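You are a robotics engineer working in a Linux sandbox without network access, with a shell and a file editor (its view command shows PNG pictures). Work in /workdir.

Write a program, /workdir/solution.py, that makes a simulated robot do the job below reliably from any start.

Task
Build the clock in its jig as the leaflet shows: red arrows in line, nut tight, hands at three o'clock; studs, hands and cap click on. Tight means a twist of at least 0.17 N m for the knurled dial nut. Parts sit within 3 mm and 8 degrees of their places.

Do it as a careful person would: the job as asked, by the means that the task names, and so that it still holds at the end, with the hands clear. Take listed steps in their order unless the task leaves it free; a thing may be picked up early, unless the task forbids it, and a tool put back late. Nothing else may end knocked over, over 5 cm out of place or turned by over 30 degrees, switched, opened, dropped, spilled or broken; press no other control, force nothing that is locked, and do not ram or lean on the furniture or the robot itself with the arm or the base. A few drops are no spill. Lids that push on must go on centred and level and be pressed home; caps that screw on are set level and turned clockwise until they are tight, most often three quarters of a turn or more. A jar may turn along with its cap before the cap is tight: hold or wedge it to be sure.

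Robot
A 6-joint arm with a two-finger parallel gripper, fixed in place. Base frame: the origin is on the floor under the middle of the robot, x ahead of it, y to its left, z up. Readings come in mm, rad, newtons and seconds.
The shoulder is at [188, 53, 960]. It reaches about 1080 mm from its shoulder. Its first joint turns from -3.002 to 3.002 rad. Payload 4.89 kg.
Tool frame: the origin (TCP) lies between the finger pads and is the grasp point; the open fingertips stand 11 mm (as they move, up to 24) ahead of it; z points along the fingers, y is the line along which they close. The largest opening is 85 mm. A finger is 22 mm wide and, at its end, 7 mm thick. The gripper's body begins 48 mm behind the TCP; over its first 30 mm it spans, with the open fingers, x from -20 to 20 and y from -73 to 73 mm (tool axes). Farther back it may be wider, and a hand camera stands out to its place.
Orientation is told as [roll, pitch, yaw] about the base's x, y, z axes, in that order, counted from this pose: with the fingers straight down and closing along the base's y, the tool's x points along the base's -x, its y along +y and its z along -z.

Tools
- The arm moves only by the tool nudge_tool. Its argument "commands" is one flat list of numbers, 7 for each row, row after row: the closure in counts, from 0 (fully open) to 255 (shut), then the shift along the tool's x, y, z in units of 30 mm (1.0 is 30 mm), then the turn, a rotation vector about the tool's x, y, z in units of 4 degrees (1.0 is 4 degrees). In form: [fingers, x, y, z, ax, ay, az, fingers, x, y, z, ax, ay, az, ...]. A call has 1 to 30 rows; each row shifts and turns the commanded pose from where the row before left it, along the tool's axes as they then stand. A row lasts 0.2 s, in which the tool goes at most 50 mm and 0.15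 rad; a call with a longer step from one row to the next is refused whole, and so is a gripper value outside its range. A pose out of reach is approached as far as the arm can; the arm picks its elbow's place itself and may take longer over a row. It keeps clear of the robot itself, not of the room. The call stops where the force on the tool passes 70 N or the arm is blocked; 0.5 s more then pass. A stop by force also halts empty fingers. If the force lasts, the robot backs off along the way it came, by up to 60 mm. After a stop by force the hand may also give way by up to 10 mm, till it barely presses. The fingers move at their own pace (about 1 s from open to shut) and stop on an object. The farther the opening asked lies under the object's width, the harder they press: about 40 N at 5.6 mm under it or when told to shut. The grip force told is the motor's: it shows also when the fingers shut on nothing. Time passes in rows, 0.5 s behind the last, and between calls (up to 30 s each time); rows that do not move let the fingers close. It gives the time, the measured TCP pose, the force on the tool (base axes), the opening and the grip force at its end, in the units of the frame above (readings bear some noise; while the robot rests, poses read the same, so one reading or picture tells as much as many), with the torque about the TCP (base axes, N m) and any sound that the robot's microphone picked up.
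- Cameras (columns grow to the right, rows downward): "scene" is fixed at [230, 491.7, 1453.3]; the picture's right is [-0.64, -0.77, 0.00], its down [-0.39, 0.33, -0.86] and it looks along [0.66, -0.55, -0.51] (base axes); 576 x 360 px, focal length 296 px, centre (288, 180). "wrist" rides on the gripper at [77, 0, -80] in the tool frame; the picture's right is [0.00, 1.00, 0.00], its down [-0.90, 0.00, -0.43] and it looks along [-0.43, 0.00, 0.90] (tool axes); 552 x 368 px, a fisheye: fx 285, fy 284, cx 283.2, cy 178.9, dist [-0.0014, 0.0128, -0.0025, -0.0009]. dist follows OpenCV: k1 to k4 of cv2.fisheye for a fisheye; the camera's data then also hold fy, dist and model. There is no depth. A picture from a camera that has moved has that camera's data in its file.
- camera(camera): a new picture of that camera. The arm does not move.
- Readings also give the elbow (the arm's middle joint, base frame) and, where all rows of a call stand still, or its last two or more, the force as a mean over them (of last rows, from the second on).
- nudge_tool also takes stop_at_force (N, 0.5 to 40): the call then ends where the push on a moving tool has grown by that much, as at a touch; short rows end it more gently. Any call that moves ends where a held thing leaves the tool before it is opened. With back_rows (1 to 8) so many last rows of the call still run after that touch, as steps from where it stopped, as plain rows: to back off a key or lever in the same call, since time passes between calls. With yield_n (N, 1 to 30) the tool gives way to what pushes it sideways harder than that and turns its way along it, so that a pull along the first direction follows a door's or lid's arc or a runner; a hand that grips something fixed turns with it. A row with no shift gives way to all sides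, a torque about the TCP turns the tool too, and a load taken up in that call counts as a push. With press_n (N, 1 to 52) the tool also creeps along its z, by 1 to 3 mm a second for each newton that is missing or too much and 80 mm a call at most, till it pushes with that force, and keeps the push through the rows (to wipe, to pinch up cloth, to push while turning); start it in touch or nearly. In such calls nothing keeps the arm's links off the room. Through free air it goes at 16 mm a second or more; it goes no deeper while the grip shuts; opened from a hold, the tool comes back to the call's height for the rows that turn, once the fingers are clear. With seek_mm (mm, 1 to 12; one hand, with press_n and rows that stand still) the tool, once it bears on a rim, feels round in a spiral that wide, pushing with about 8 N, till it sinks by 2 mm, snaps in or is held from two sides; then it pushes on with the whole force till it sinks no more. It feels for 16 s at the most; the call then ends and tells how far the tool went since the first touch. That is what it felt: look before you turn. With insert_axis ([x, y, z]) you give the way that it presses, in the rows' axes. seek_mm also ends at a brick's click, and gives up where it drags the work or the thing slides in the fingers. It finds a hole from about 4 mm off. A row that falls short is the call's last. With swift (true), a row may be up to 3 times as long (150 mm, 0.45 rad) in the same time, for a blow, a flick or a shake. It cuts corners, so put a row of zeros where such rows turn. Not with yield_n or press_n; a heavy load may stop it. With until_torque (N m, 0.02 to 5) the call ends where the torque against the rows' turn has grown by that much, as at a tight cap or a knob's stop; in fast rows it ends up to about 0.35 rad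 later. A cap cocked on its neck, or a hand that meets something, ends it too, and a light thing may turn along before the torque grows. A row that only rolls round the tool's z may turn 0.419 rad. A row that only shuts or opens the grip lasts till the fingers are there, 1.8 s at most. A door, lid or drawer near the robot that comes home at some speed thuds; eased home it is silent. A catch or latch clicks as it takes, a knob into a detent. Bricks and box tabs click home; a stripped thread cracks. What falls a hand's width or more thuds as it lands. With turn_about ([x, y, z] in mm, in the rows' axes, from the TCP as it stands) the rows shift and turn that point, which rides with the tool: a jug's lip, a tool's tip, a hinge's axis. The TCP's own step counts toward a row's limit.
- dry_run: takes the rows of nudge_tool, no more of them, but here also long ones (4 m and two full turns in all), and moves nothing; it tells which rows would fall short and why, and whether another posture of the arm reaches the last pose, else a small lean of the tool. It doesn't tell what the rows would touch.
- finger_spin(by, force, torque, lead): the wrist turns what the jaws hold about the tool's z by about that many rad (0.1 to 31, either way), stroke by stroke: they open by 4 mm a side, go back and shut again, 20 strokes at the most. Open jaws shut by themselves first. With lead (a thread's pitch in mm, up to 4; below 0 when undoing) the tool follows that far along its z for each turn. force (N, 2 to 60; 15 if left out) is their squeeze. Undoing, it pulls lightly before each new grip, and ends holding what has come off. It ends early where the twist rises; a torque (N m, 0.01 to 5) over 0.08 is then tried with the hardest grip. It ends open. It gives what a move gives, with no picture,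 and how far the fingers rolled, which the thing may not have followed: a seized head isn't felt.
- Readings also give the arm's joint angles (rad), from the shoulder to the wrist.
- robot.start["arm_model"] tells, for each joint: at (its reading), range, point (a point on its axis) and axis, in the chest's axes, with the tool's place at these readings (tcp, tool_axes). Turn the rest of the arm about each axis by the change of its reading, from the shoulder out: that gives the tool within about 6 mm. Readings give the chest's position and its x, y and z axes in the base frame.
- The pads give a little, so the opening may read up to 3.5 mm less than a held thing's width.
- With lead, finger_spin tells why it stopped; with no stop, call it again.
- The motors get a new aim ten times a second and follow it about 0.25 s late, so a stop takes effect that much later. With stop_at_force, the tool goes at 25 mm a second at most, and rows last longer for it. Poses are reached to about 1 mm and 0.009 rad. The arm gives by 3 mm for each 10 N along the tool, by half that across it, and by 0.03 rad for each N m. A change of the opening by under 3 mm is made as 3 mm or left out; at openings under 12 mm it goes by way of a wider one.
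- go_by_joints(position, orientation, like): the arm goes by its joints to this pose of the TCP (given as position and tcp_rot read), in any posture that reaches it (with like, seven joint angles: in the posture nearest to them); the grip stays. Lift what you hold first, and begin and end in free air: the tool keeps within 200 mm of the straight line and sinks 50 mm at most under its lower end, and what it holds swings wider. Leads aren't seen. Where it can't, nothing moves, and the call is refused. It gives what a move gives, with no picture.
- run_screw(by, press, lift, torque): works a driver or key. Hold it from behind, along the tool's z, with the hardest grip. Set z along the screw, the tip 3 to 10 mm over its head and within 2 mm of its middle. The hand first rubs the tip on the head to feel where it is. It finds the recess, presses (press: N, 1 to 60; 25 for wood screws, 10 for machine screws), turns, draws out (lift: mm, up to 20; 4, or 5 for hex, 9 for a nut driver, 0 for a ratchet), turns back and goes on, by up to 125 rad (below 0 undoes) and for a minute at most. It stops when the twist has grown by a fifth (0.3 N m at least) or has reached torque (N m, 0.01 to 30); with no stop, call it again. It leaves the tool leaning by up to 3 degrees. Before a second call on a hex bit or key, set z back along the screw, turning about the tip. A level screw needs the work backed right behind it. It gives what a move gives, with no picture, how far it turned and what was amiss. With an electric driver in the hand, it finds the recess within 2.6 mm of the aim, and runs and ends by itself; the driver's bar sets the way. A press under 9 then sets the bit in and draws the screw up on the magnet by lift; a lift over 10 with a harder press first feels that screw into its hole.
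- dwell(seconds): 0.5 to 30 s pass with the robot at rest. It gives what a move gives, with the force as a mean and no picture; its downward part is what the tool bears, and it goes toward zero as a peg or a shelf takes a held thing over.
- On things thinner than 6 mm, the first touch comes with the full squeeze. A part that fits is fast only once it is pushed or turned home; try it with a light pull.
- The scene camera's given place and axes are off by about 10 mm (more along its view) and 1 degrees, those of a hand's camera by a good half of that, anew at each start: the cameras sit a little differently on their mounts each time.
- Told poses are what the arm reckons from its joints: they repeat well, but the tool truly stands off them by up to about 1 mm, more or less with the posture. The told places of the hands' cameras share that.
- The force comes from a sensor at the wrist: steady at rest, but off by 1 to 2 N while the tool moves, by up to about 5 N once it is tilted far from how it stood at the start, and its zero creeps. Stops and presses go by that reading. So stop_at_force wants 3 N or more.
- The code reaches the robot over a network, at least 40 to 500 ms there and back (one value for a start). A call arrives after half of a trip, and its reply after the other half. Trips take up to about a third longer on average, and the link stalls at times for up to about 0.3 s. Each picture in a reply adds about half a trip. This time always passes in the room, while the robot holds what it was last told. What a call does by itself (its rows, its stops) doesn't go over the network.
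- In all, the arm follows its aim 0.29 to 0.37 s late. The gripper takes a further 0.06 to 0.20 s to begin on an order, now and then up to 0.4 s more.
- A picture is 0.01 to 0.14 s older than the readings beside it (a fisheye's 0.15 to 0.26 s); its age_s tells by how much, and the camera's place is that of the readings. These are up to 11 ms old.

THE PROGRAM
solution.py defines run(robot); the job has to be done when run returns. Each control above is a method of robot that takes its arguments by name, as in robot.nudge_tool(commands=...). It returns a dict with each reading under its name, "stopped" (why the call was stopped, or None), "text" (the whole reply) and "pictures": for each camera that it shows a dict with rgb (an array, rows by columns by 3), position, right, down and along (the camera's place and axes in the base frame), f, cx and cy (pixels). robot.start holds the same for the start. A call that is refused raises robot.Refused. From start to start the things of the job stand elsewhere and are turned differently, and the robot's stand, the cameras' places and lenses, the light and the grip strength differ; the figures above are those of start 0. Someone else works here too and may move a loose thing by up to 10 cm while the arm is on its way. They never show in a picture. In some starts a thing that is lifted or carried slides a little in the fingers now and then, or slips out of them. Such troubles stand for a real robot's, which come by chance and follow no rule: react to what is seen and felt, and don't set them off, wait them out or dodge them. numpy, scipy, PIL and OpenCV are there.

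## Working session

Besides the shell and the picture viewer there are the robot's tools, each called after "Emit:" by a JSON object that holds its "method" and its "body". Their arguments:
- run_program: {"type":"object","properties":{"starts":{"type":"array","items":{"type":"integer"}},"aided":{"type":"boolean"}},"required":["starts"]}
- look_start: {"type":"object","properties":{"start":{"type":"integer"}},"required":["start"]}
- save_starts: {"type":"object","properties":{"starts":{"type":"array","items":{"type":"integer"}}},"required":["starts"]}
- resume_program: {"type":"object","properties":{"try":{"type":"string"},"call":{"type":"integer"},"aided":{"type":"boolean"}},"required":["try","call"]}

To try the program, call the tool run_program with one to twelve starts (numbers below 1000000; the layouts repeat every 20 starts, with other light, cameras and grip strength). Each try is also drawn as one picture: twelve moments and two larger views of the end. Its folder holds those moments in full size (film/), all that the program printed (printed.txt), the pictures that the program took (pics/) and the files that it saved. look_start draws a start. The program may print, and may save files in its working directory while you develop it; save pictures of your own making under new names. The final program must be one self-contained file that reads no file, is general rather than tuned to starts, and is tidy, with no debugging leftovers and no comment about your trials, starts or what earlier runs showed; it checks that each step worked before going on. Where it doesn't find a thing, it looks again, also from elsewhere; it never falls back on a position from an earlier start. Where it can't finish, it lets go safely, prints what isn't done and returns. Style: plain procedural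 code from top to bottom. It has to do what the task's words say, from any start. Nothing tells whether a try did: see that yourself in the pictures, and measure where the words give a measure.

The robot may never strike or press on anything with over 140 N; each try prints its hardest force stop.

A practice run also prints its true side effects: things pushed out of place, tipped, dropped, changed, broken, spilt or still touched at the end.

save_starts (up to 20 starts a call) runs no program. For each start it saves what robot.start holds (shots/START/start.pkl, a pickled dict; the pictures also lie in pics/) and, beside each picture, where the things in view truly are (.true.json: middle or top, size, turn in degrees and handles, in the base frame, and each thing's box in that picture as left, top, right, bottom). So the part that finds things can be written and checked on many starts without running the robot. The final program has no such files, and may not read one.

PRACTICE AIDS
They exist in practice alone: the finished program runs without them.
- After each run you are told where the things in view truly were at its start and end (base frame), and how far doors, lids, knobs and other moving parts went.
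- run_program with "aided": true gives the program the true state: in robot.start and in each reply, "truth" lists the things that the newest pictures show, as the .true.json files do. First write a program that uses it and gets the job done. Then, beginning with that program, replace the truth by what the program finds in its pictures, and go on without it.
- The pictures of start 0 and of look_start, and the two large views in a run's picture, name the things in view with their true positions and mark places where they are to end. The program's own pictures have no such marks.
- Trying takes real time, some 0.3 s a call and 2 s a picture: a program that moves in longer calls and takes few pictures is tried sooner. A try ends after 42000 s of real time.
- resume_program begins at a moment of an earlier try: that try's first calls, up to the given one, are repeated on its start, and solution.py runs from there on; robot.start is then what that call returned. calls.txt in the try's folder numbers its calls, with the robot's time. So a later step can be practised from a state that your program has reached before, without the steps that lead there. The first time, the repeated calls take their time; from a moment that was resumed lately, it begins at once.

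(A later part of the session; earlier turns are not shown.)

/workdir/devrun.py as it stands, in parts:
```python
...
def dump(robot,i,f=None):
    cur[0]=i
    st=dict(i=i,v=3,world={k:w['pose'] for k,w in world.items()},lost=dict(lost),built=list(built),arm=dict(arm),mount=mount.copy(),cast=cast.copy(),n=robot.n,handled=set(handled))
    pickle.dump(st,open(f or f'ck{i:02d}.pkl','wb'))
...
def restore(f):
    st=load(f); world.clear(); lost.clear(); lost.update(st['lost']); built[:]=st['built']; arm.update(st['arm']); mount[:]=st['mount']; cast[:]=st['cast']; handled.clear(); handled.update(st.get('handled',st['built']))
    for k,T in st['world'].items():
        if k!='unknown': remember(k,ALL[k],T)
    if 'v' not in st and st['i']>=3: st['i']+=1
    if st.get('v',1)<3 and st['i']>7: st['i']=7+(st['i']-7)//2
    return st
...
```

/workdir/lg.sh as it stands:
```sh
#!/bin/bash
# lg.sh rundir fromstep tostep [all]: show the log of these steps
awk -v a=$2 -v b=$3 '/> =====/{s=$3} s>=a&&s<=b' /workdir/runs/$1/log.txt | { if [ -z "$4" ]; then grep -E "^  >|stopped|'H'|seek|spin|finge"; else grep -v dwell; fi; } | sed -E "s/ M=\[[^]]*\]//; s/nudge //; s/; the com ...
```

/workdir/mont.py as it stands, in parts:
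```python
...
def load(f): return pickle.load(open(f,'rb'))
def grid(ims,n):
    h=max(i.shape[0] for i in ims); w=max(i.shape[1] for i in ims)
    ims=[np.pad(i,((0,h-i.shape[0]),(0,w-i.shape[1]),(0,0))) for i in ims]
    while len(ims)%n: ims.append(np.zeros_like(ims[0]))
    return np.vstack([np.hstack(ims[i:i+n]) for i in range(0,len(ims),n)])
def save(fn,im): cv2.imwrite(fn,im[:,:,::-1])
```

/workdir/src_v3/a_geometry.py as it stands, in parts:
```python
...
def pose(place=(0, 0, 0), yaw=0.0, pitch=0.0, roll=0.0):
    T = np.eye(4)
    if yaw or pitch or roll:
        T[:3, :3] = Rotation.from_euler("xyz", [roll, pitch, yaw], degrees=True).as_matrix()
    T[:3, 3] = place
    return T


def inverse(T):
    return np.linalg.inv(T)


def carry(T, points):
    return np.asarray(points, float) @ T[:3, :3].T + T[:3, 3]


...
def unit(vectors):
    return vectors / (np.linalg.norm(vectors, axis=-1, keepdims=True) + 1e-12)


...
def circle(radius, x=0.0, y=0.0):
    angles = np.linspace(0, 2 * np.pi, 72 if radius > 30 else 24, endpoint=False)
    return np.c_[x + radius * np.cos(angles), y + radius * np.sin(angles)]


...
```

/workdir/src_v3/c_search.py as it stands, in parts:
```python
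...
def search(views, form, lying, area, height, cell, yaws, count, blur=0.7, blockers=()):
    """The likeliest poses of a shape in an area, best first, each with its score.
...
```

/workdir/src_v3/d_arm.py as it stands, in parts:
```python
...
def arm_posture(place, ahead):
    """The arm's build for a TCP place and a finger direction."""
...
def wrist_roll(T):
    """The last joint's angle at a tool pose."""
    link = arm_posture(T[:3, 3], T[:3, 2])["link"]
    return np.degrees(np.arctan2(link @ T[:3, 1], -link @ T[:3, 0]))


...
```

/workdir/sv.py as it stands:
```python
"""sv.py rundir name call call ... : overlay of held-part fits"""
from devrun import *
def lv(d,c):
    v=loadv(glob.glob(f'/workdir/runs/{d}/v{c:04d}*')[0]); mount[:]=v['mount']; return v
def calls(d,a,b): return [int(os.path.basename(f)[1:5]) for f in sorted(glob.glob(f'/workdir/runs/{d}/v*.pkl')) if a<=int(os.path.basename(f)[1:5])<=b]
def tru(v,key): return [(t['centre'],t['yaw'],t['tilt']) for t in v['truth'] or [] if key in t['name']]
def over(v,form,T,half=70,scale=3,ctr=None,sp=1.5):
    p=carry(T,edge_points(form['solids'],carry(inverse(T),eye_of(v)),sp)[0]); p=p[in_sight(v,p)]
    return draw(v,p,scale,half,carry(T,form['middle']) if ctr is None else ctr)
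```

```bash
cd /workdir && cat > t5.py <<'E'
from sv import *
import re
D=load('runs/033_start211/dry.pkl')
good=[];bad=[]
for ps,t in D:
    m=re.search(r'\(row (\d+): ([^;)]*)',t)
    if m: k=int(m[1]); bad.append(ps[k-1]); good+=ps[:k-1]
    else: good+=ps[10:]
for c in (778,817,856): 
    st=load(f'runs/032_start211/ckR{c}.pkl'); bad.append(st['arm']['tool'])
def seg(balls,a,b):
    u=np.clip((balls[:,:3]-a)@(b-a)/((b-a)@(b-a)),0,1); return (np.linalg.norm(balls[:,:3]-a-u[:,None]*(b-a),axis=1)-balls[:,3]).min()
H=np.array([[0,0,0,45],[0,0,-60,60],[0,0,-120,46],[0,0,-180,46],[82,0,-91,24]],float)
def feat(T):
    P=arm_posture(T[:3,3],T[:3,2]); hb=np.c_[carry(T,H[:,:3]),H[:,3]]
    wr=np.array([[*P['wrist'],50],[*P['bend'],50],[*P['forearm_end'],50]])
    allb=np.vstack([hb,wr])
    L=P['left']*SIDE_OFFSET
    return [seg(hb[:4],P['forearm_end'],P['elbow']),seg(hb[4:],P['forearm_end'],P['elbow']),seg(allb[:-1],SHOULDER+L,P['elbow']+L),seg(allb,SHOULDER,SHOULDER*[1,1,0]),seg(allb,np.array([0,0,960.]),np.zeros(3)),T[:3,2]@P['left'],P['fold'],P['stretch']]
G=np.array([feat(T) for T in good]); B=np.array([feat(T) for T in bad])
print('hand-fore cam-fore upper column60 column0 askew fold stretch')
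print(np.round(np.percentile(G,[0,.05,.2,1],axis=0),2))
print(np.round(B[np.argsort(B[:,0])],2))
E
python3 t5.py
```

```text
hand-fore cam-fore upper column60 column0 askew fold stretch
[[  33.24   10.52  147.77  169.88  196.34   -0.95 -173.56  232.2 ]
 [  51.28   18.69  162.32  177.31  207.12   -0.94 -169.16  233.93]
 [  63.13   28.23  166.79  184.34  218.66   -0.92 -165.11  240.84]
 [  72.49   45.35  179.79  205.12  246.14   -0.86 -154.85  257.82]]
[[  41.42   28.31  199.35  249.01  303.55   -0.88 -163.97  357.52]
 [  57.11   63.38  185.94  194.65  250.27   -0.89 -147.33  274.98]
 [  60.24   94.2   232.77  334.14  393.84   -0.85 -153.22  403.56]
 [  64.14   64.56  342.    627.34  684.9    -0.94   -8.2   677.36]
 [  68.38   72.42  269.01  325.03  384.09   -0.91  -29.75  375.03]
 [  68.57   73.99  342.    575.53  634.67   -0.91  -16.88  628.58]
 [  69.84   85.4   341.97  524.87  584.     -0.9   -12.24  574.87]
 [  71.15   86.12  342.    536.94  596.94   -0.89    9.13  622.17]
 [  71.77  135.72  296.75  537.01  596.58   -0.88 -123.64  628.97]
 [  74.13  154.36  268.39  323.29  382.97   -0.87  -71.69  374.05]
 [  74.26   98.23  323.01  422.53  481.51   -0.87   -3.52  481.49]
 [  74.62   98.06  342.    568.36  623.76   -0.87  -64.11  621.38]
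 [  75.08  111.03  340.28  480.75  536.93   -0.86   -0.25  550.56]
 [  75.11  104.54  342.    529.84  589.26   -0.86  -29.44  579.84]
 [  75.2   108.96  342.    549.1   604.52   -0.86  -31.6   599.1 ]
 [  75.28  109.81  293.63  367.08  425.41   -0.86  -58.01  417.08]
 [  75.69  101.33  315.09  410.67  469.39   -0.86  -55.56  461.47]
 [  76.02  120.72  342.    533.7   588.61   -0.85    0.13  613.79]
 [  76.18  114.11  315.95  413.51  470.13   -0.85  -24.07  463.51]
 [  76.35  137.59  210.58  242.17  296.8    -0.85  -86.54  292.17]
 [  76.68  134.4   334.6   469.47  528.9    -0.85   -7.08  519.47]
 [  76.72  138.57  286.26  337.36  386.38   -0.85  -10.73  403.78]
 [  76.8   142.07  333.64  434.06  493.76   -0.85    0.72  515.62]
 [  76.88  116.82  340.65  503.75  559.37   -0.85  -19.23  553.75]
 [  77.08  114.87  328.93  445.    492.65   -0.85  -78.3   498.96]
 [  77.14  131.56  342.    533.41  572.68   -0.85  -16.76  583.41]
 [ 117.4   211.17  155.72  197.74  216.52    0.06 -163.15  268.62]
 [ 135.38  185.28  158.58  175.39  198.03    0.3  -153.29  244.48]
 [ 143.23  214.85  181.51  202.57  227.49    0.43 -148.69  271.13]
 [ 147.58  229.96  189.85  232.25  257.05    0.64 -155.21  308.48]
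 [ 161.11  303.81  222.5   257.83  241.81    0.67  -23.37  307.83]
 [ 163.09  292.26  228.32  246.98  277.4     0.91 -137.64  326.56]
 [ 164.86  298.9   219.14  232.5   263.22    0.88 -131.7   303.37]
 [ 165.12  294.77  230.71  243.43  272.02    0.91 -132.53  318.93]]
```

```bash
cd /workdir && cat >> t5.py <<'E'
print('per path')
for ps,t in D:
    F=np.array([feat(T) for T in ps[5:]]); 
    if F[:,5].min()<-0.85 and 'every' in t:
        i=F[:,5].argmin(); T=ps[5+i]; print(np.round(F[i],2),round(wrist_roll(T)),np.round(arm_posture(T[:3,3],T[:3,2])['link'],2))
print('bad roll/link')
for T in bad:
    f=feat(T)
    if f[5]<-.8: print(round(f[5],2),round(f[6]),round(wrist_roll(T)),end=' | ')
print('\nclose good')
for ps,t in D:
    F=np.array([feat(T) for T in ps[5:]]); 
    if 'every' in t and F[:,4].min()<262:
        i=F[:,4].argmin(); T=ps[5+i]; P=arm_posture(T[:3,3],T[:3,2]); print(np.round(F[i,4:],2),P['forearm_end'].round(),P['bend'].round(),P['wrist'].round())
E
python3 t5.py | sed -n '/per path/,$p' | head -70
```

```text
per path
[ 73.08  27.7  340.3  489.98 545.85  -0.88 -82.75 550.71] -25 [0.86 0.36 0.36]
[  68.69  174.41  325.52  602.68  653.4    -0.91 -106.79  663.18] 159 [ 0.43 -0.28  0.86]
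[ 71.03 166.24 341.22 503.61 563.61  -0.89 -76.33 559.73] 109 [0.95 0.   0.32]
[ 68.71  29.66 342.   585.37 625.71  -0.91 -23.19 635.37] -48 [ 0.63 -0.74 -0.23]
[  71.43  172.54  244.56  282.34  342.01   -0.88 -128.22  338.28] 117 [0.68 0.08 0.73]
[ 71.99 161.25 191.51 218.02 273.2   -0.88 -75.76 268.02] 99 [ 0.9  -0.43  0.04]
[  68.98  160.13  332.28  569.06  626.55   -0.91 -102.92  637.35] 104 [0.63 0.2  0.75]
[ 73.53  27.49 335.62 411.88 443.82  -0.87  17.57 523.86] -27 [ 0.23 -0.28 -0.93]
[ 73.15 156.96 336.61 477.78 514.42  -0.88 -39.02 528.43] 90 [ 0.55 -0.79 -0.28]
[  73.93  143.46  175.77  181.59  240.88   -0.87 -107.46  248.8 ] -142 [0.98 0.17 0.11]
[  72.5    42.23  276.11  334.02  393.93   -0.87 -129.76  423.3 ] -9 [0.74 0.04 0.67]
[ 69.98  73.36 342.   533.26 592.48  -0.9   33.26 641.99] 26 [ 0.32  0.05 -0.95]
[ 66.12 165.51 342.   537.73 591.3   -0.93 -83.7  595.38] 123 [0.77 0.41 0.49]
[ 62.87 165.76 342.   534.96 593.18  -0.94  16.49 605.86] 134 [ 0.43 -0.08 -0.9 ]
[ 63.21 163.19 342.   595.17 654.07  -0.94 -51.64 645.26] 126 [ 0.96 -0.2   0.19]
[  59.56   29.2   284.12  373.62  422.14   -0.94 -127.04  438.38] -67 [ 0.49 -0.39  0.78]
[ 74.79  37.27 334.2  389.93 448.29  -0.86  21.81 517.84] -15 [ 0.28 -0.02 -0.96]
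[ 64.97  53.5  270.29 327.08 382.81  -0.93 -29.66 377.08] 15 [ 0.81  0.33 -0.48]
[ 72.34  33.35 307.76 393.58 435.6   -0.88 -46.59 445.08] -50 [ 0.63 -0.71 -0.32]
[  58.83   23.84  260.72  461.23  515.38   -0.88 -148.88  552.99] -36 [ 0.21 -0.11  0.97]
[  74.88  149.61  321.04  470.18  528.46   -0.86 -109.36  526.72] 79 [0.65 0.17 0.74]
[  64.33  170.73  241.88  245.9   304.05   -0.93 -124.03  334.47] 150 [0.87 0.24 0.42]
[ 75.78  48.22 342.   496.76 556.34  -0.86  29.44 615.12] -63 [ 0.38  0.1  -0.92]
[  43.06   12.53  236.72  299.1   358.35   -0.92 -153.41  416.9 ] -52 [0.54 0.09 0.84]
[ 61.34  29.76 342.   594.48 651.82  -0.95 -24.57 644.57] 2 [ 0.91 -0.3  -0.28]
[ 69.2   29.89 334.24 421.15 458.47  -0.9   16.43 518.01] -12 [ 0.26 -0.25 -0.93]
[ 63.16  62.44 295.69 370.46 430.28  -0.94 -59.5  420.93] 24 [ 0.99  0.08 -0.11]
[ 75.81  62.8  258.5  308.64 364.43  -0.86 -76.81 358.77] 5 [0.91 0.39 0.11]
[ 72.93  89.36 342.   475.78 527.12  -0.88  45.62 626.63] -95 [ 0.04 -0.02 -1.  ]
[ 75.45 154.26 342.   601.67 638.35  -0.86  -6.7  651.94] -152 [ 0.48 -0.68 -0.56]
[  50.48  154.19  183.23  169.88  229.75   -0.94 -141.26  257.84] 112 [0.85 0.07 0.52]
[ 71.79  72.44 334.6  450.03 504.96  -0.89   5.47 519.46] -82 [ 0.59 -0.17 -0.79]
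[ 73.32  26.84 178.9  192.24 252.19  -0.87 -99.26 252.57] -37 [1.   0.05 0.06]
[  76.4   178.49  331.8   547.52  584.15   -0.85 -103.19  602.86] 119 [ 0.36 -0.51  0.78]
[  51.34   16.2   181.22  205.08  252.59   -0.91 -148.38  269.65] -45 [ 0.46 -0.41  0.79]
[ 74.26 169.45 342.   553.22 582.6   -0.87   4.67 624.69] 106 [ 0.36 -0.52 -0.77]
[ 74.86  69.27 342.   650.14 710.06  -0.86 -13.32 700.14] 12 [ 0.94 -0.05 -0.33]
[  62.28   26.47  211.9   233.8   273.86   -0.88 -145.11  318.92] -27 [ 0.43 -0.56  0.71]
[ 63.12  16.21 248.82 292.01 349.87  -0.94 -39.49 344.43] -15 [ 0.76  0.23 -0.61]
bad roll/link
-0.85 0 50 | -0.89 9 30 | -0.86 -29 -106 | -0.88 -164 -109 | -0.85 -19 45 | -0.85 -11 -135 | -0.85 -17 -128 | -0.86 0 -111 | -0.86 -32 -110 | -0.86 -56 35 | -0.87 -72 85 | -0.85 -7 -131 | -0.85 -153 28 | -0.88 -124 69 | -0.9 -12 -92 | -0.91 -30 -82 | -0.94 -8 24 | -0.85 1 68 | -0.86 -58 42 | -0.87 -4 -102 | -0.91 -17 -83 | -0.85 -78 43 | -0.89 -147 13 | -0.87 -64 34 | -0.85 -24 -114 | -0.85 -87 64 | 
close good
[241.35   0.22 -69.78 283.41] [  68. -271. 1042.] [ 202. -267. 1042.] [ 205. -366. 1060.]
[227.27   0.63 -71.41 246.62] [ 164. -203. 1053.] [ 283. -143. 1053.] [ 327. -229. 1077.]
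[ 216.23    0.5  -155.96  233.92] [ 209. -164.  887.] [309. -74. 887.] [ 346. -115.  970.]
[261.41   0.22 -46.55 300.94] [  83. -255. 1117.] [ 217. -243. 1117.] [ 226. -343. 1124.]
[249.21   0.82 -22.65 251.27] [ 250. -159. 1001.] [ 336.  -57. 1001.] [ 388. -100.  928.]
[255.4    0.1  -49.87 280.35] [ 152. -256. 1028.] [ 278. -210. 1028.] [ 311. -302. 1007.]
[256.    -0.01 -56.81 249.04] [ 293.   28. 1042.] [ 278.  161. 1042.] [ 377.  173. 1036.]
[ 240.88   -0.87 -107.46  248.8 ] [288.  40. 869.] [265. 172. 869.] [363. 189. 880.]
[256.99   0.31 -41.36 293.05] [ 100. -271. 1064.] [ 232. -252. 1064.] [ 246. -348. 1042.]
[251.67   0.81 -32.46 260.35] [ 224. -196. 1009.] [ 327. -111. 1009.] [ 379. -174.  952.]
[ 240.1    -0.33 -132.54  234.69] [290.   1. 914.] [289. 135. 914.] [366. 136. 978.]
[255.66   0.63 -86.17 295.25] [  83. -294.  950.] [ 217. -284.  950.] [ 224. -382.  966.]
[ 246.04    0.31 -151.82  277.7 ] [ 154. -253.  894.] [ 280. -206.  894.] [ 297. -251.  982.]
[ 236.5     0.96 -101.32  246.77] [ 256. -128.  883.] [330. -16. 883.] [413. -70. 888.]
[247.77   0.9  -38.95 272.6 ] [ 150. -256.  984.] [ 276. -212.  984.] [ 304. -291.  929.]
[257.46   0.86 -44.39 270.74] [ 207. -215. 1034.] [ 318. -139. 1034.] [ 371. -218. 1005.]
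[240.06  -0.06 -78.66 242.02] [ 243. -111. 1073.] [ 313.    4. 1073.] [ 389.  -43. 1117.]
[247.8    0.15 -55.59 257.99] [ 214. -154. 1097.] [ 309.  -60. 1097.] [ 379. -130. 1113.]
[ 241.19    0.7  -120.73  235.5 ] [280. -81. 935.] [326.  45. 935.] [404.  16. 990.]
[ 224.07    0.68 -137.82  263.89] [  97. -256.  910.] [ 229. -238.  910.] [ 239. -303.  985.]
[ 260.41    0.5  -131.6   294.05] [ 132. -281.  911.] [ 262. -248.  911.] [ 279. -314.  985.]
[235.78   0.06 -46.8  239.03] [ 234.  -34. 1120.] [ 260.   97. 1120.] [ 357.   78. 1134.]
[196.34   0.73 -14.57 232.2 ] [  86. -229.  987.] [ 220. -214.  987.] [ 225. -263.  900.]
[255.28   0.43 -42.12 299.04] [  61. -271. 1086.] [ 195. -270. 1086.] [ 196. -370. 1073.]
[231.29   0.9  -78.06 269.82] [  83. -268.  980.] [ 216. -257.  980.] [ 225. -356.  989.]
[ 229.75   -0.94 -141.26  257.84] [279.  17. 825.] [269. 150. 825.] [354. 157. 877.]
[ 208.62    0.51 -140.44  256.4 ] [  95. -241.  878.] [ 228. -221.  878.] [ 238. -294.  947.]
```

```bash
cd /workdir && cat > t5.py <<'E'
from sv import *
import re
D=load('runs/033_start211/dry.pkl')
good=[];bad=[]
for ps,t in D:
    m=re.search(r'\(row (\d+): ([^;)]*)',t)
    if m: k=int(m[1]); bad.append(ps[k-1]); good+=ps[:k-1]
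    else: good+=ps[10:]
A=lambda T:T[:3,2]@arm_posture(T[:3,3],T[:3,2])['left']
def loc(T):
    P=arm_posture(T[:3,3],T[:3,2]); return carry(inverse(T),P['forearm_end'])
g=np.array([loc(T) for T in good if A(T)<-.8]); b=np.array([loc(T) for T in bad if A(T)<-.8])
im=np.full((800,1600,3),255,np.uint8)
for pts,col,r in ((g,(0,150,0),2),(b,(255,0,0),4)):
    for x,y,z in pts:
        cv2.circle(im,(int(400+2.5*x),int(400+2.5*y)),r,col,-1)
cv2.drawMarker(im,(400,400),(0,0,0)); save('v/a.png',im[:,:800]); print(g[:,2].min(),g[:,2].max())
for T in good:
    P=arm_posture(T[:3,3],T[:3,2]); f=P['forearm_end']
    if f[0]<290 and f[2]<880: print(f.round(),end='')
E
python3 t5.py
```

```text
-134.79052368756325 -114.64350985801704
[  93. -463.  877.][  86. -476.  864.][  80. -489.  851.][  74. -502.  839.][  69. -516.  826.][ 148. -238.  875.][ 263. -451.  877.][ 263. -459.  866.][ 263. -468.  854.][ 285. -385.  877.][ 287. -393.  867.][290.  33. 876.][288.  40. 869.][ 244. -270.  868.][ 237. -278.  857.][ 168. -255.  877.][ 162. -258.  863.][ 157. -262.  849.][ 140. -263.  868.][ 133. -269.  856.][ 127. -276.  845.][ 121. -283.  834.][ 115. -290.  823.][ 109. -298.  813.][ 233. -316.  875.][ 150. -370.  863.][ 145. -382.  846.][ 140. -396.  830.][ 136. -410.  813.][ 132. -425.  798.][ 129. -441.  783.][ 126. -457.  769.][ 123. -474.  756.][ 121. -492.  744.][  99. -372.  879.][  92. -379.  869.][  87. -386.  859.][ 192. -359.  877.][ 189. -371.  865.][ 185. -383.  854.][ 183. -396.  843.][ 180. -410.  833.][ 178. -424.  823.][ 175. -438.  815.][  78. -267.  880.][  70. -274.  865.][  62. -282.  851.][  54. -291.  837.][  46. -301.  824.][  39. -312.  811.][  31. -324.  799.][  24. -337.  787.][ 110. -294.  879.][ 104. -300.  869.][  97. -305.  859.][ 286. -334.  869.][ 285. -343.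  855.][ 285. -352.  842.][ 285. -362.  828.][ 285. -372.  816.][ 286. -383.  804.][ 287. -393.  792.][ 288. -404.  781.][ 225. -295.  879.][ 220. -301.  865.][ 214. -307.  852.][ 208. -314.  838.][ 202. -321.  825.][ 196. -328.  813.][ 191. -336.  800.][ 185. -344.  788.][ 127. -217.  876.][ 256. -338.  876.][ 251. -345.  864.][ 247. -351.  853.][ 128. -236.  879.][ 119. -239.  867.][ 103. -727.  873.][288.  -5. 870.][286.   1. 858.][284.   7. 847.][282.  12. 836.][279.  17. 825.][  95. -241.  878.][ 167. -334.  877.][ 165. -343.  864.][ 163. -352.  851.][ 162. -362.  839.][ 161. -373.  828.][ 251. -169.  873.][ 247. -175.  858.][ 243. -180.  845.][  96. -281.  876.][  86. -286.  860.][  76. -292.  844.][  67. -299.  829.][  58. -307.  813.][  49. -315.  797.][  41. -324.  782.][  33. -335.  767.][  25. -346.  752.][  17. -358.  738.][ 288. -103.  865.][ 285. -102.  850.][ 287. -388.  879.][ 289. -397.  868.][ 237. -313.  878.][ 231. -321.  862.][ 226. -331.  846.][ 220. -341.  832.][ 215. -352.  817.][ 210. -363.  804.][ 205. -375.  791.][ 199. -387.  778.][ 194. -400.  766.][ 189. -413.  755.][ 250. -213.  865.][ 244. -216.  848.][ 239. -220.  831.][ 233. -225.  814.]
```

View /workdir/v/a.png

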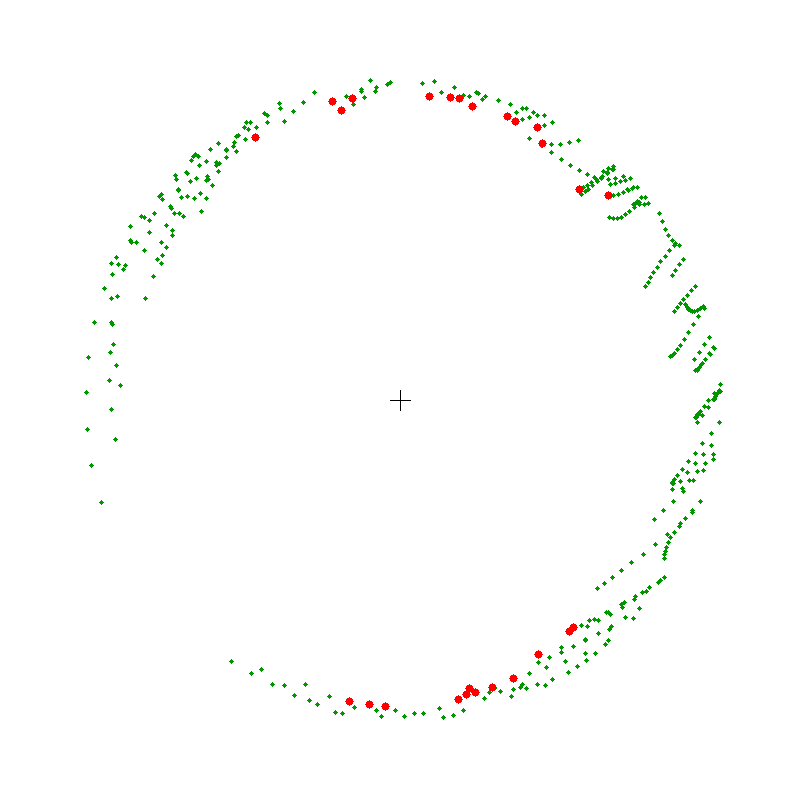

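```bash
cd /workdir && ./lg.sh 032_start210 12 12 all | awk '/^#104[4-9]|^#105[0-2]|^#108[2-8]/' | cut -c1-170; cat > t5.py <<'E'
from sv import *
d='032_start210'
ims=[]
for c in calls(d,1044,1047)+calls(d,1050,1057)[:2]+calls(d,1080,1084)[-1:]+calls(d,1087,1095)[:2]:
    v=lv(d,c); im=v['rgb'].copy(); cv2.putText(im,str(c),(10,30),0,1,(255,0,0),2); ims.append(im); print(c,tru(v,'poured'),tru(v,'minute'))
save('v/a.png',grid(ims,3))
E
python3 t5.py
```

```text
#1044 2293.4 {'rows': 21} p=[559.3, -122.6, 841.8] F=[-2.71, -1.04, 2.65] w=20.0/0.0 
#1047 2298.7 {saf: 5, 'rows': 18} p=[559.7, -122.3, 816.3] F=[-2.6, -1.2, 2.9] w=20.0/0.0 ["stopped in row 16: FORCE"]
#1048 2300.2 {saf: 5, 'rows': 10} p=[559.5, -122.2, 816.3] F=[-2.4, -1.3, 3.0] w=20.0/0.3 ["stopped in row 4: FORCE"]
#1050 2304.1 {saf: 15, 'rows': 10} p=[559.3, -122.1, 865.5] F=[-2.9, -1.1, 2.0] w=20.0/0.1 
#1051 2306.2 {'rows': 2} p=[559.3, -122.1, 865.6] F=[-2.71, -1.07, 1.94] w=84.9/0.1 
#1052 2309.6 {'rows': 13} p=[573.5, -136.7, 835.5] F=[0.57, 0.01, 0.33] w=84.9/0.0 
#1083 2396.3 {'rows': 1} p=[559.1, -120.7, 842.1] F=[-2.7, -1.2, 2.4] w=20.7/0.0 
#1084 2400.5 {saf: 5, 'rows': 18} p=[559.2, -120.4, 812.8] F=[-3.2, -0.5, 3.1] w=20.5/0.2 ["stopped in row 18: FORCE"]
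#1085 2402.0 {saf: 5, 'rows': 6} p=[559.1, -120.4, 812.8] F=[-2.6, -0.8, 2.5] w=20.5/0.0 ["stopped in row 4: FORCE"]
#1087 2405.9 {saf: 15, 'rows': 10} p=[559.2, -120.9, 862.2] F=[-2.7, -1.3, 2.2] w=20.7/0.0 
#1088 2408.0 {'rows': 2} p=[559.2, -120.9, 862.3] F=[-2.68, -1.19, 2.07] w=84.9/0.0 
1046 [([561.0, -150.0, 777.0], -90.0, 5)] [([592.0, -138.0, 786.0], 68.0, 175)]
1054 [([561.0, -150.0, 777.0], -90.0, 5)] [([592.0, -138.0, 786.0], 68.0, 175)]
1057 [([561.0, -150.0, 777.0], -90.0, 5)] [([592.0, -138.0, 786.0], 68.0, 175)]
1082 [([569.0, -150.0, 778.0], -91.0, 5)] [([598.0, -140.0, 787.0], 66.0, 175)]
1091 [([569.0, -150.0, 778.0], -92.0, 5)] [([598.0, -141.0, 787.0], 66.0, 175)]
1094 [([569.0, -150.0, 778.0], -92.0, 5)] [([598.0, -141.0, 787.0], 66.0, 175)]
```

View /workdir/v/a.png

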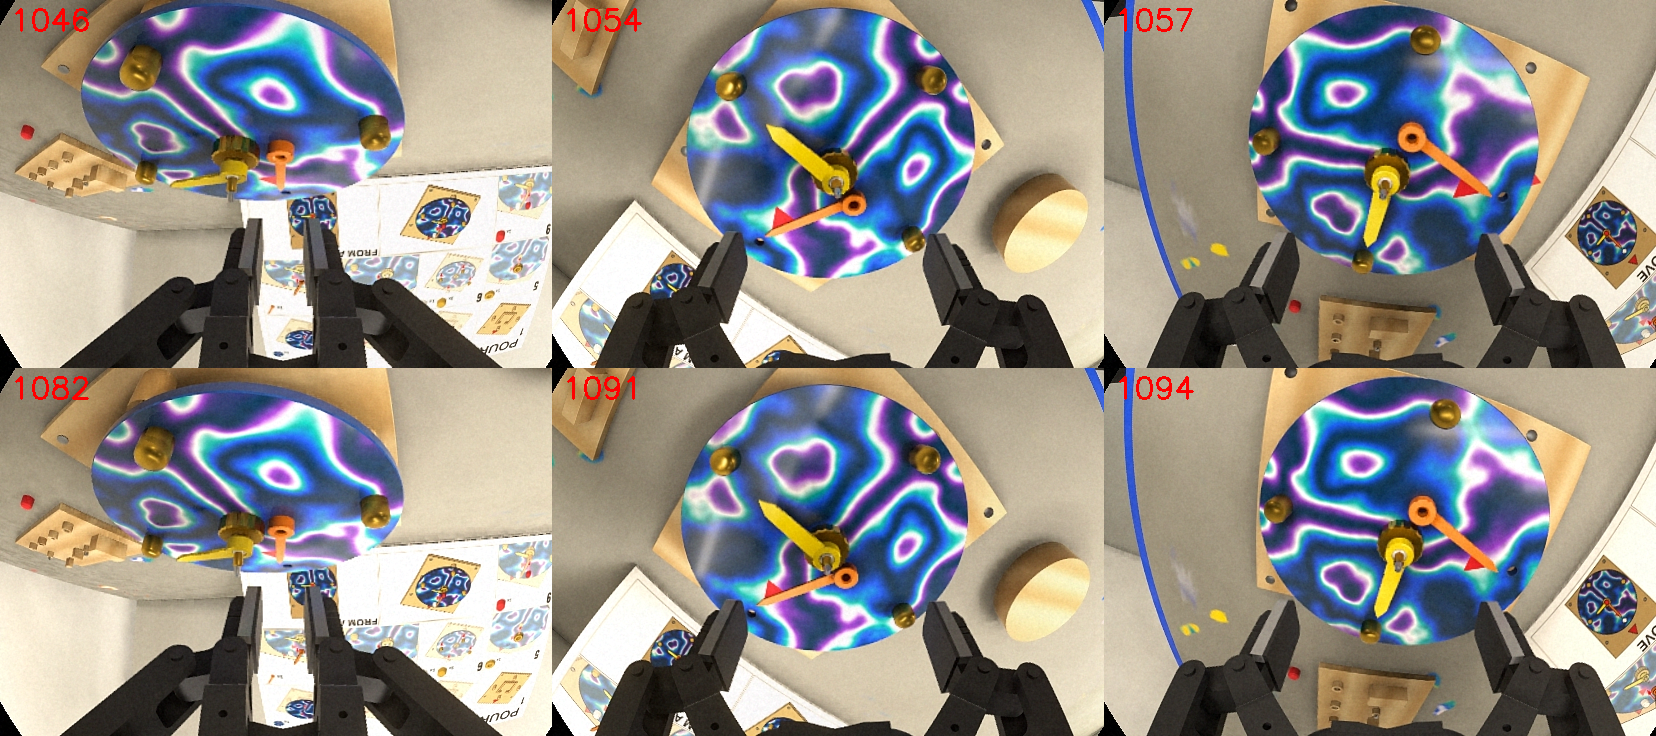

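```bash
cd /workdir && cat > rs.py <<'E'
"""dataset of close views for recognise: (run, calls, name, checkpoint, point, truth near)"""
from sv import *
import re
KEY={'movement':'movement','hanger':'hanger','nut':'nut','cap':'cap','hour hand':'hour hand','minute hand':'minute hand','white stud':'twelve','dial':'poured','board':'board'}
def build():
    out=[]
    for f in sorted(glob.glob('/workdir/runs/02[5-9]*/log.txt')+glob.glob('/workdir/runs/03*/log.txt')):
        d=f.split('/')[-2]; vc=calls(d,0,9999); last=0; prev=0
        cks=sorted((load(c)['n'],c) for c in glob.glob(f'/workdir/runs/{d}/ck*.pkl'))
        for l in open(f):
            if l.startswith('#'): last=int(l.split()[0][1:])
            m=re.match(r'  > recognise (.*?) q=([\d.]+) \[(.*?)\] \[(.*?)\]',l)
            if not m: continue
            cs=[c for c in vc if prev<c<=last+1][-3:]; prev=last+1
            if not cs: continue
            name=m[1]; vs=[load(glob.glob(f'/workdir/runs/{d}/v{c:04d}*')[0]) for c in cs]
            A=np.zeros((3,3)); b=np.zeros(3)
            for v in vs:
                e=carry(v['tool'],(77,0,-80)); u=v['tool'][:3,:3]@unit(np.array([-.36,0,.93])); M=np.eye(3)-np.outer(u,u); A+=M; b+=M@e
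            P=np.linalg.lstsq(A,b,rcond=None)[0]
            before=[c for n,c in cks if n<=cs[0]]; after=[c for n,c in cks if n>cs[0]]
            ck=before[-1] if before and not before[-1].endswith('ck00.pkl') else (after[0] if after else None)
            tr=[t for v in vs for t in (v['truth'] or []) if KEY.get(name,'hour stud') in t['name'] and (name=='nut' or 'nut' not in t['name'])]
            tr=sorted(tr,key=lambda t:np.linalg.norm(t['centre']-P))[:1]
            out.append(dict(d=d,cs=cs,name=name,q=float(m[2]),old=pose([float(x) for x in m[3].split()],*[float(x) for x in m[4].split()][::-1]),P=P,ck=ck,survey=not before or before[-1].endswith('ck00.pkl'),aided=any(v['truth'] for v in vs),truth=tr[0] if tr else None))
    pickle.dump(out,open('/workdir/rs.pkl','wb')); return out
def setup(c):
    restore(c['ck']); name=c['name']; world.pop(name,None)
    if name in built: built.remove(name)
    if c['survey']: handled.clear()
    elif name not in('board',): handled.add(name)
    return [lv(c['d'],k) for k in c['cs']]
if __name__=='__main__':
    import collections
    o=build(); print(len(o)); C=collections.Counter()
    for c in o:
        near=c['truth'] is not None and np.linalg.norm((c['truth']['centre']-c['P'])[:2])<45
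        C[c['name'][:10],'survey' if c['survey'] else 'later','aided' if c['aided'] else '-','near' if near else 'no', 'ok' if c['q']>.45 else 'low']+=1
    for k in sorted(C): print(*k,C[k],end=' | ')
E
python3 rs.py
```

```text
576
board survey - no ok 6 | board survey aided near ok 14 | brass stud later - no ok 5 | brass stud later aided near low 8 | brass stud later aided near ok 96 | brass stud later aided no low 15 | brass stud later aided no ok 1 | brass stud survey - no low 4 | brass stud survey - no ok 18 | brass stud survey aided near low 2 | brass stud survey aided near ok 47 | brass stud survey aided no low 10 | cap later aided near ok 12 | cap survey - no ok 6 | cap survey aided near ok 14 | cap survey aided no low 2 | dial later - no low 4 | dial later - no ok 2 | dial later aided near ok 3 | dial later aided no low 2 | dial survey - no ok 6 | dial survey aided near ok 14 | hanger later - no ok 1 | hanger later aided near low 2 | hanger later aided near ok 11 | hanger later aided no low 27 | hanger later aided no ok 7 | hanger survey - no ok 6 | hanger survey aided near low 1 | hanger survey aided near ok 13 | hanger survey aided no low 8 | hour hand later aided near low 1 | hour hand later aided near ok 5 | hour hand survey - no ok 6 | hour hand survey aided near low 6 | hour hand survey aided near ok 12 | hour hand survey aided no low 2 | minute han later aided no low 8 | minute han later aided no ok 20 | minute han survey - no ok 6 | minute han survey aided no ok 14 | movement later - no ok 1 | movement later aided near ok 9 | movement later aided no low 8 | movement later aided no ok 1 | movement survey - no ok 6 | movement survey aided near ok 14 | nut later aided near low 5 | nut later aided near ok 10 | nut later aided no low 14 | nut survey - no ok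 6 | nut survey aided near ok 14 | nut survey aided no low 2 | white stud later - no ok 2 | white stud later aided near ok 12 | white stud later aided no low 2 | white stud survey - no low 2 | white stud survey - no ok 6 | white stud survey aided near ok 14 | white stud survey aided no low 1 | 
```

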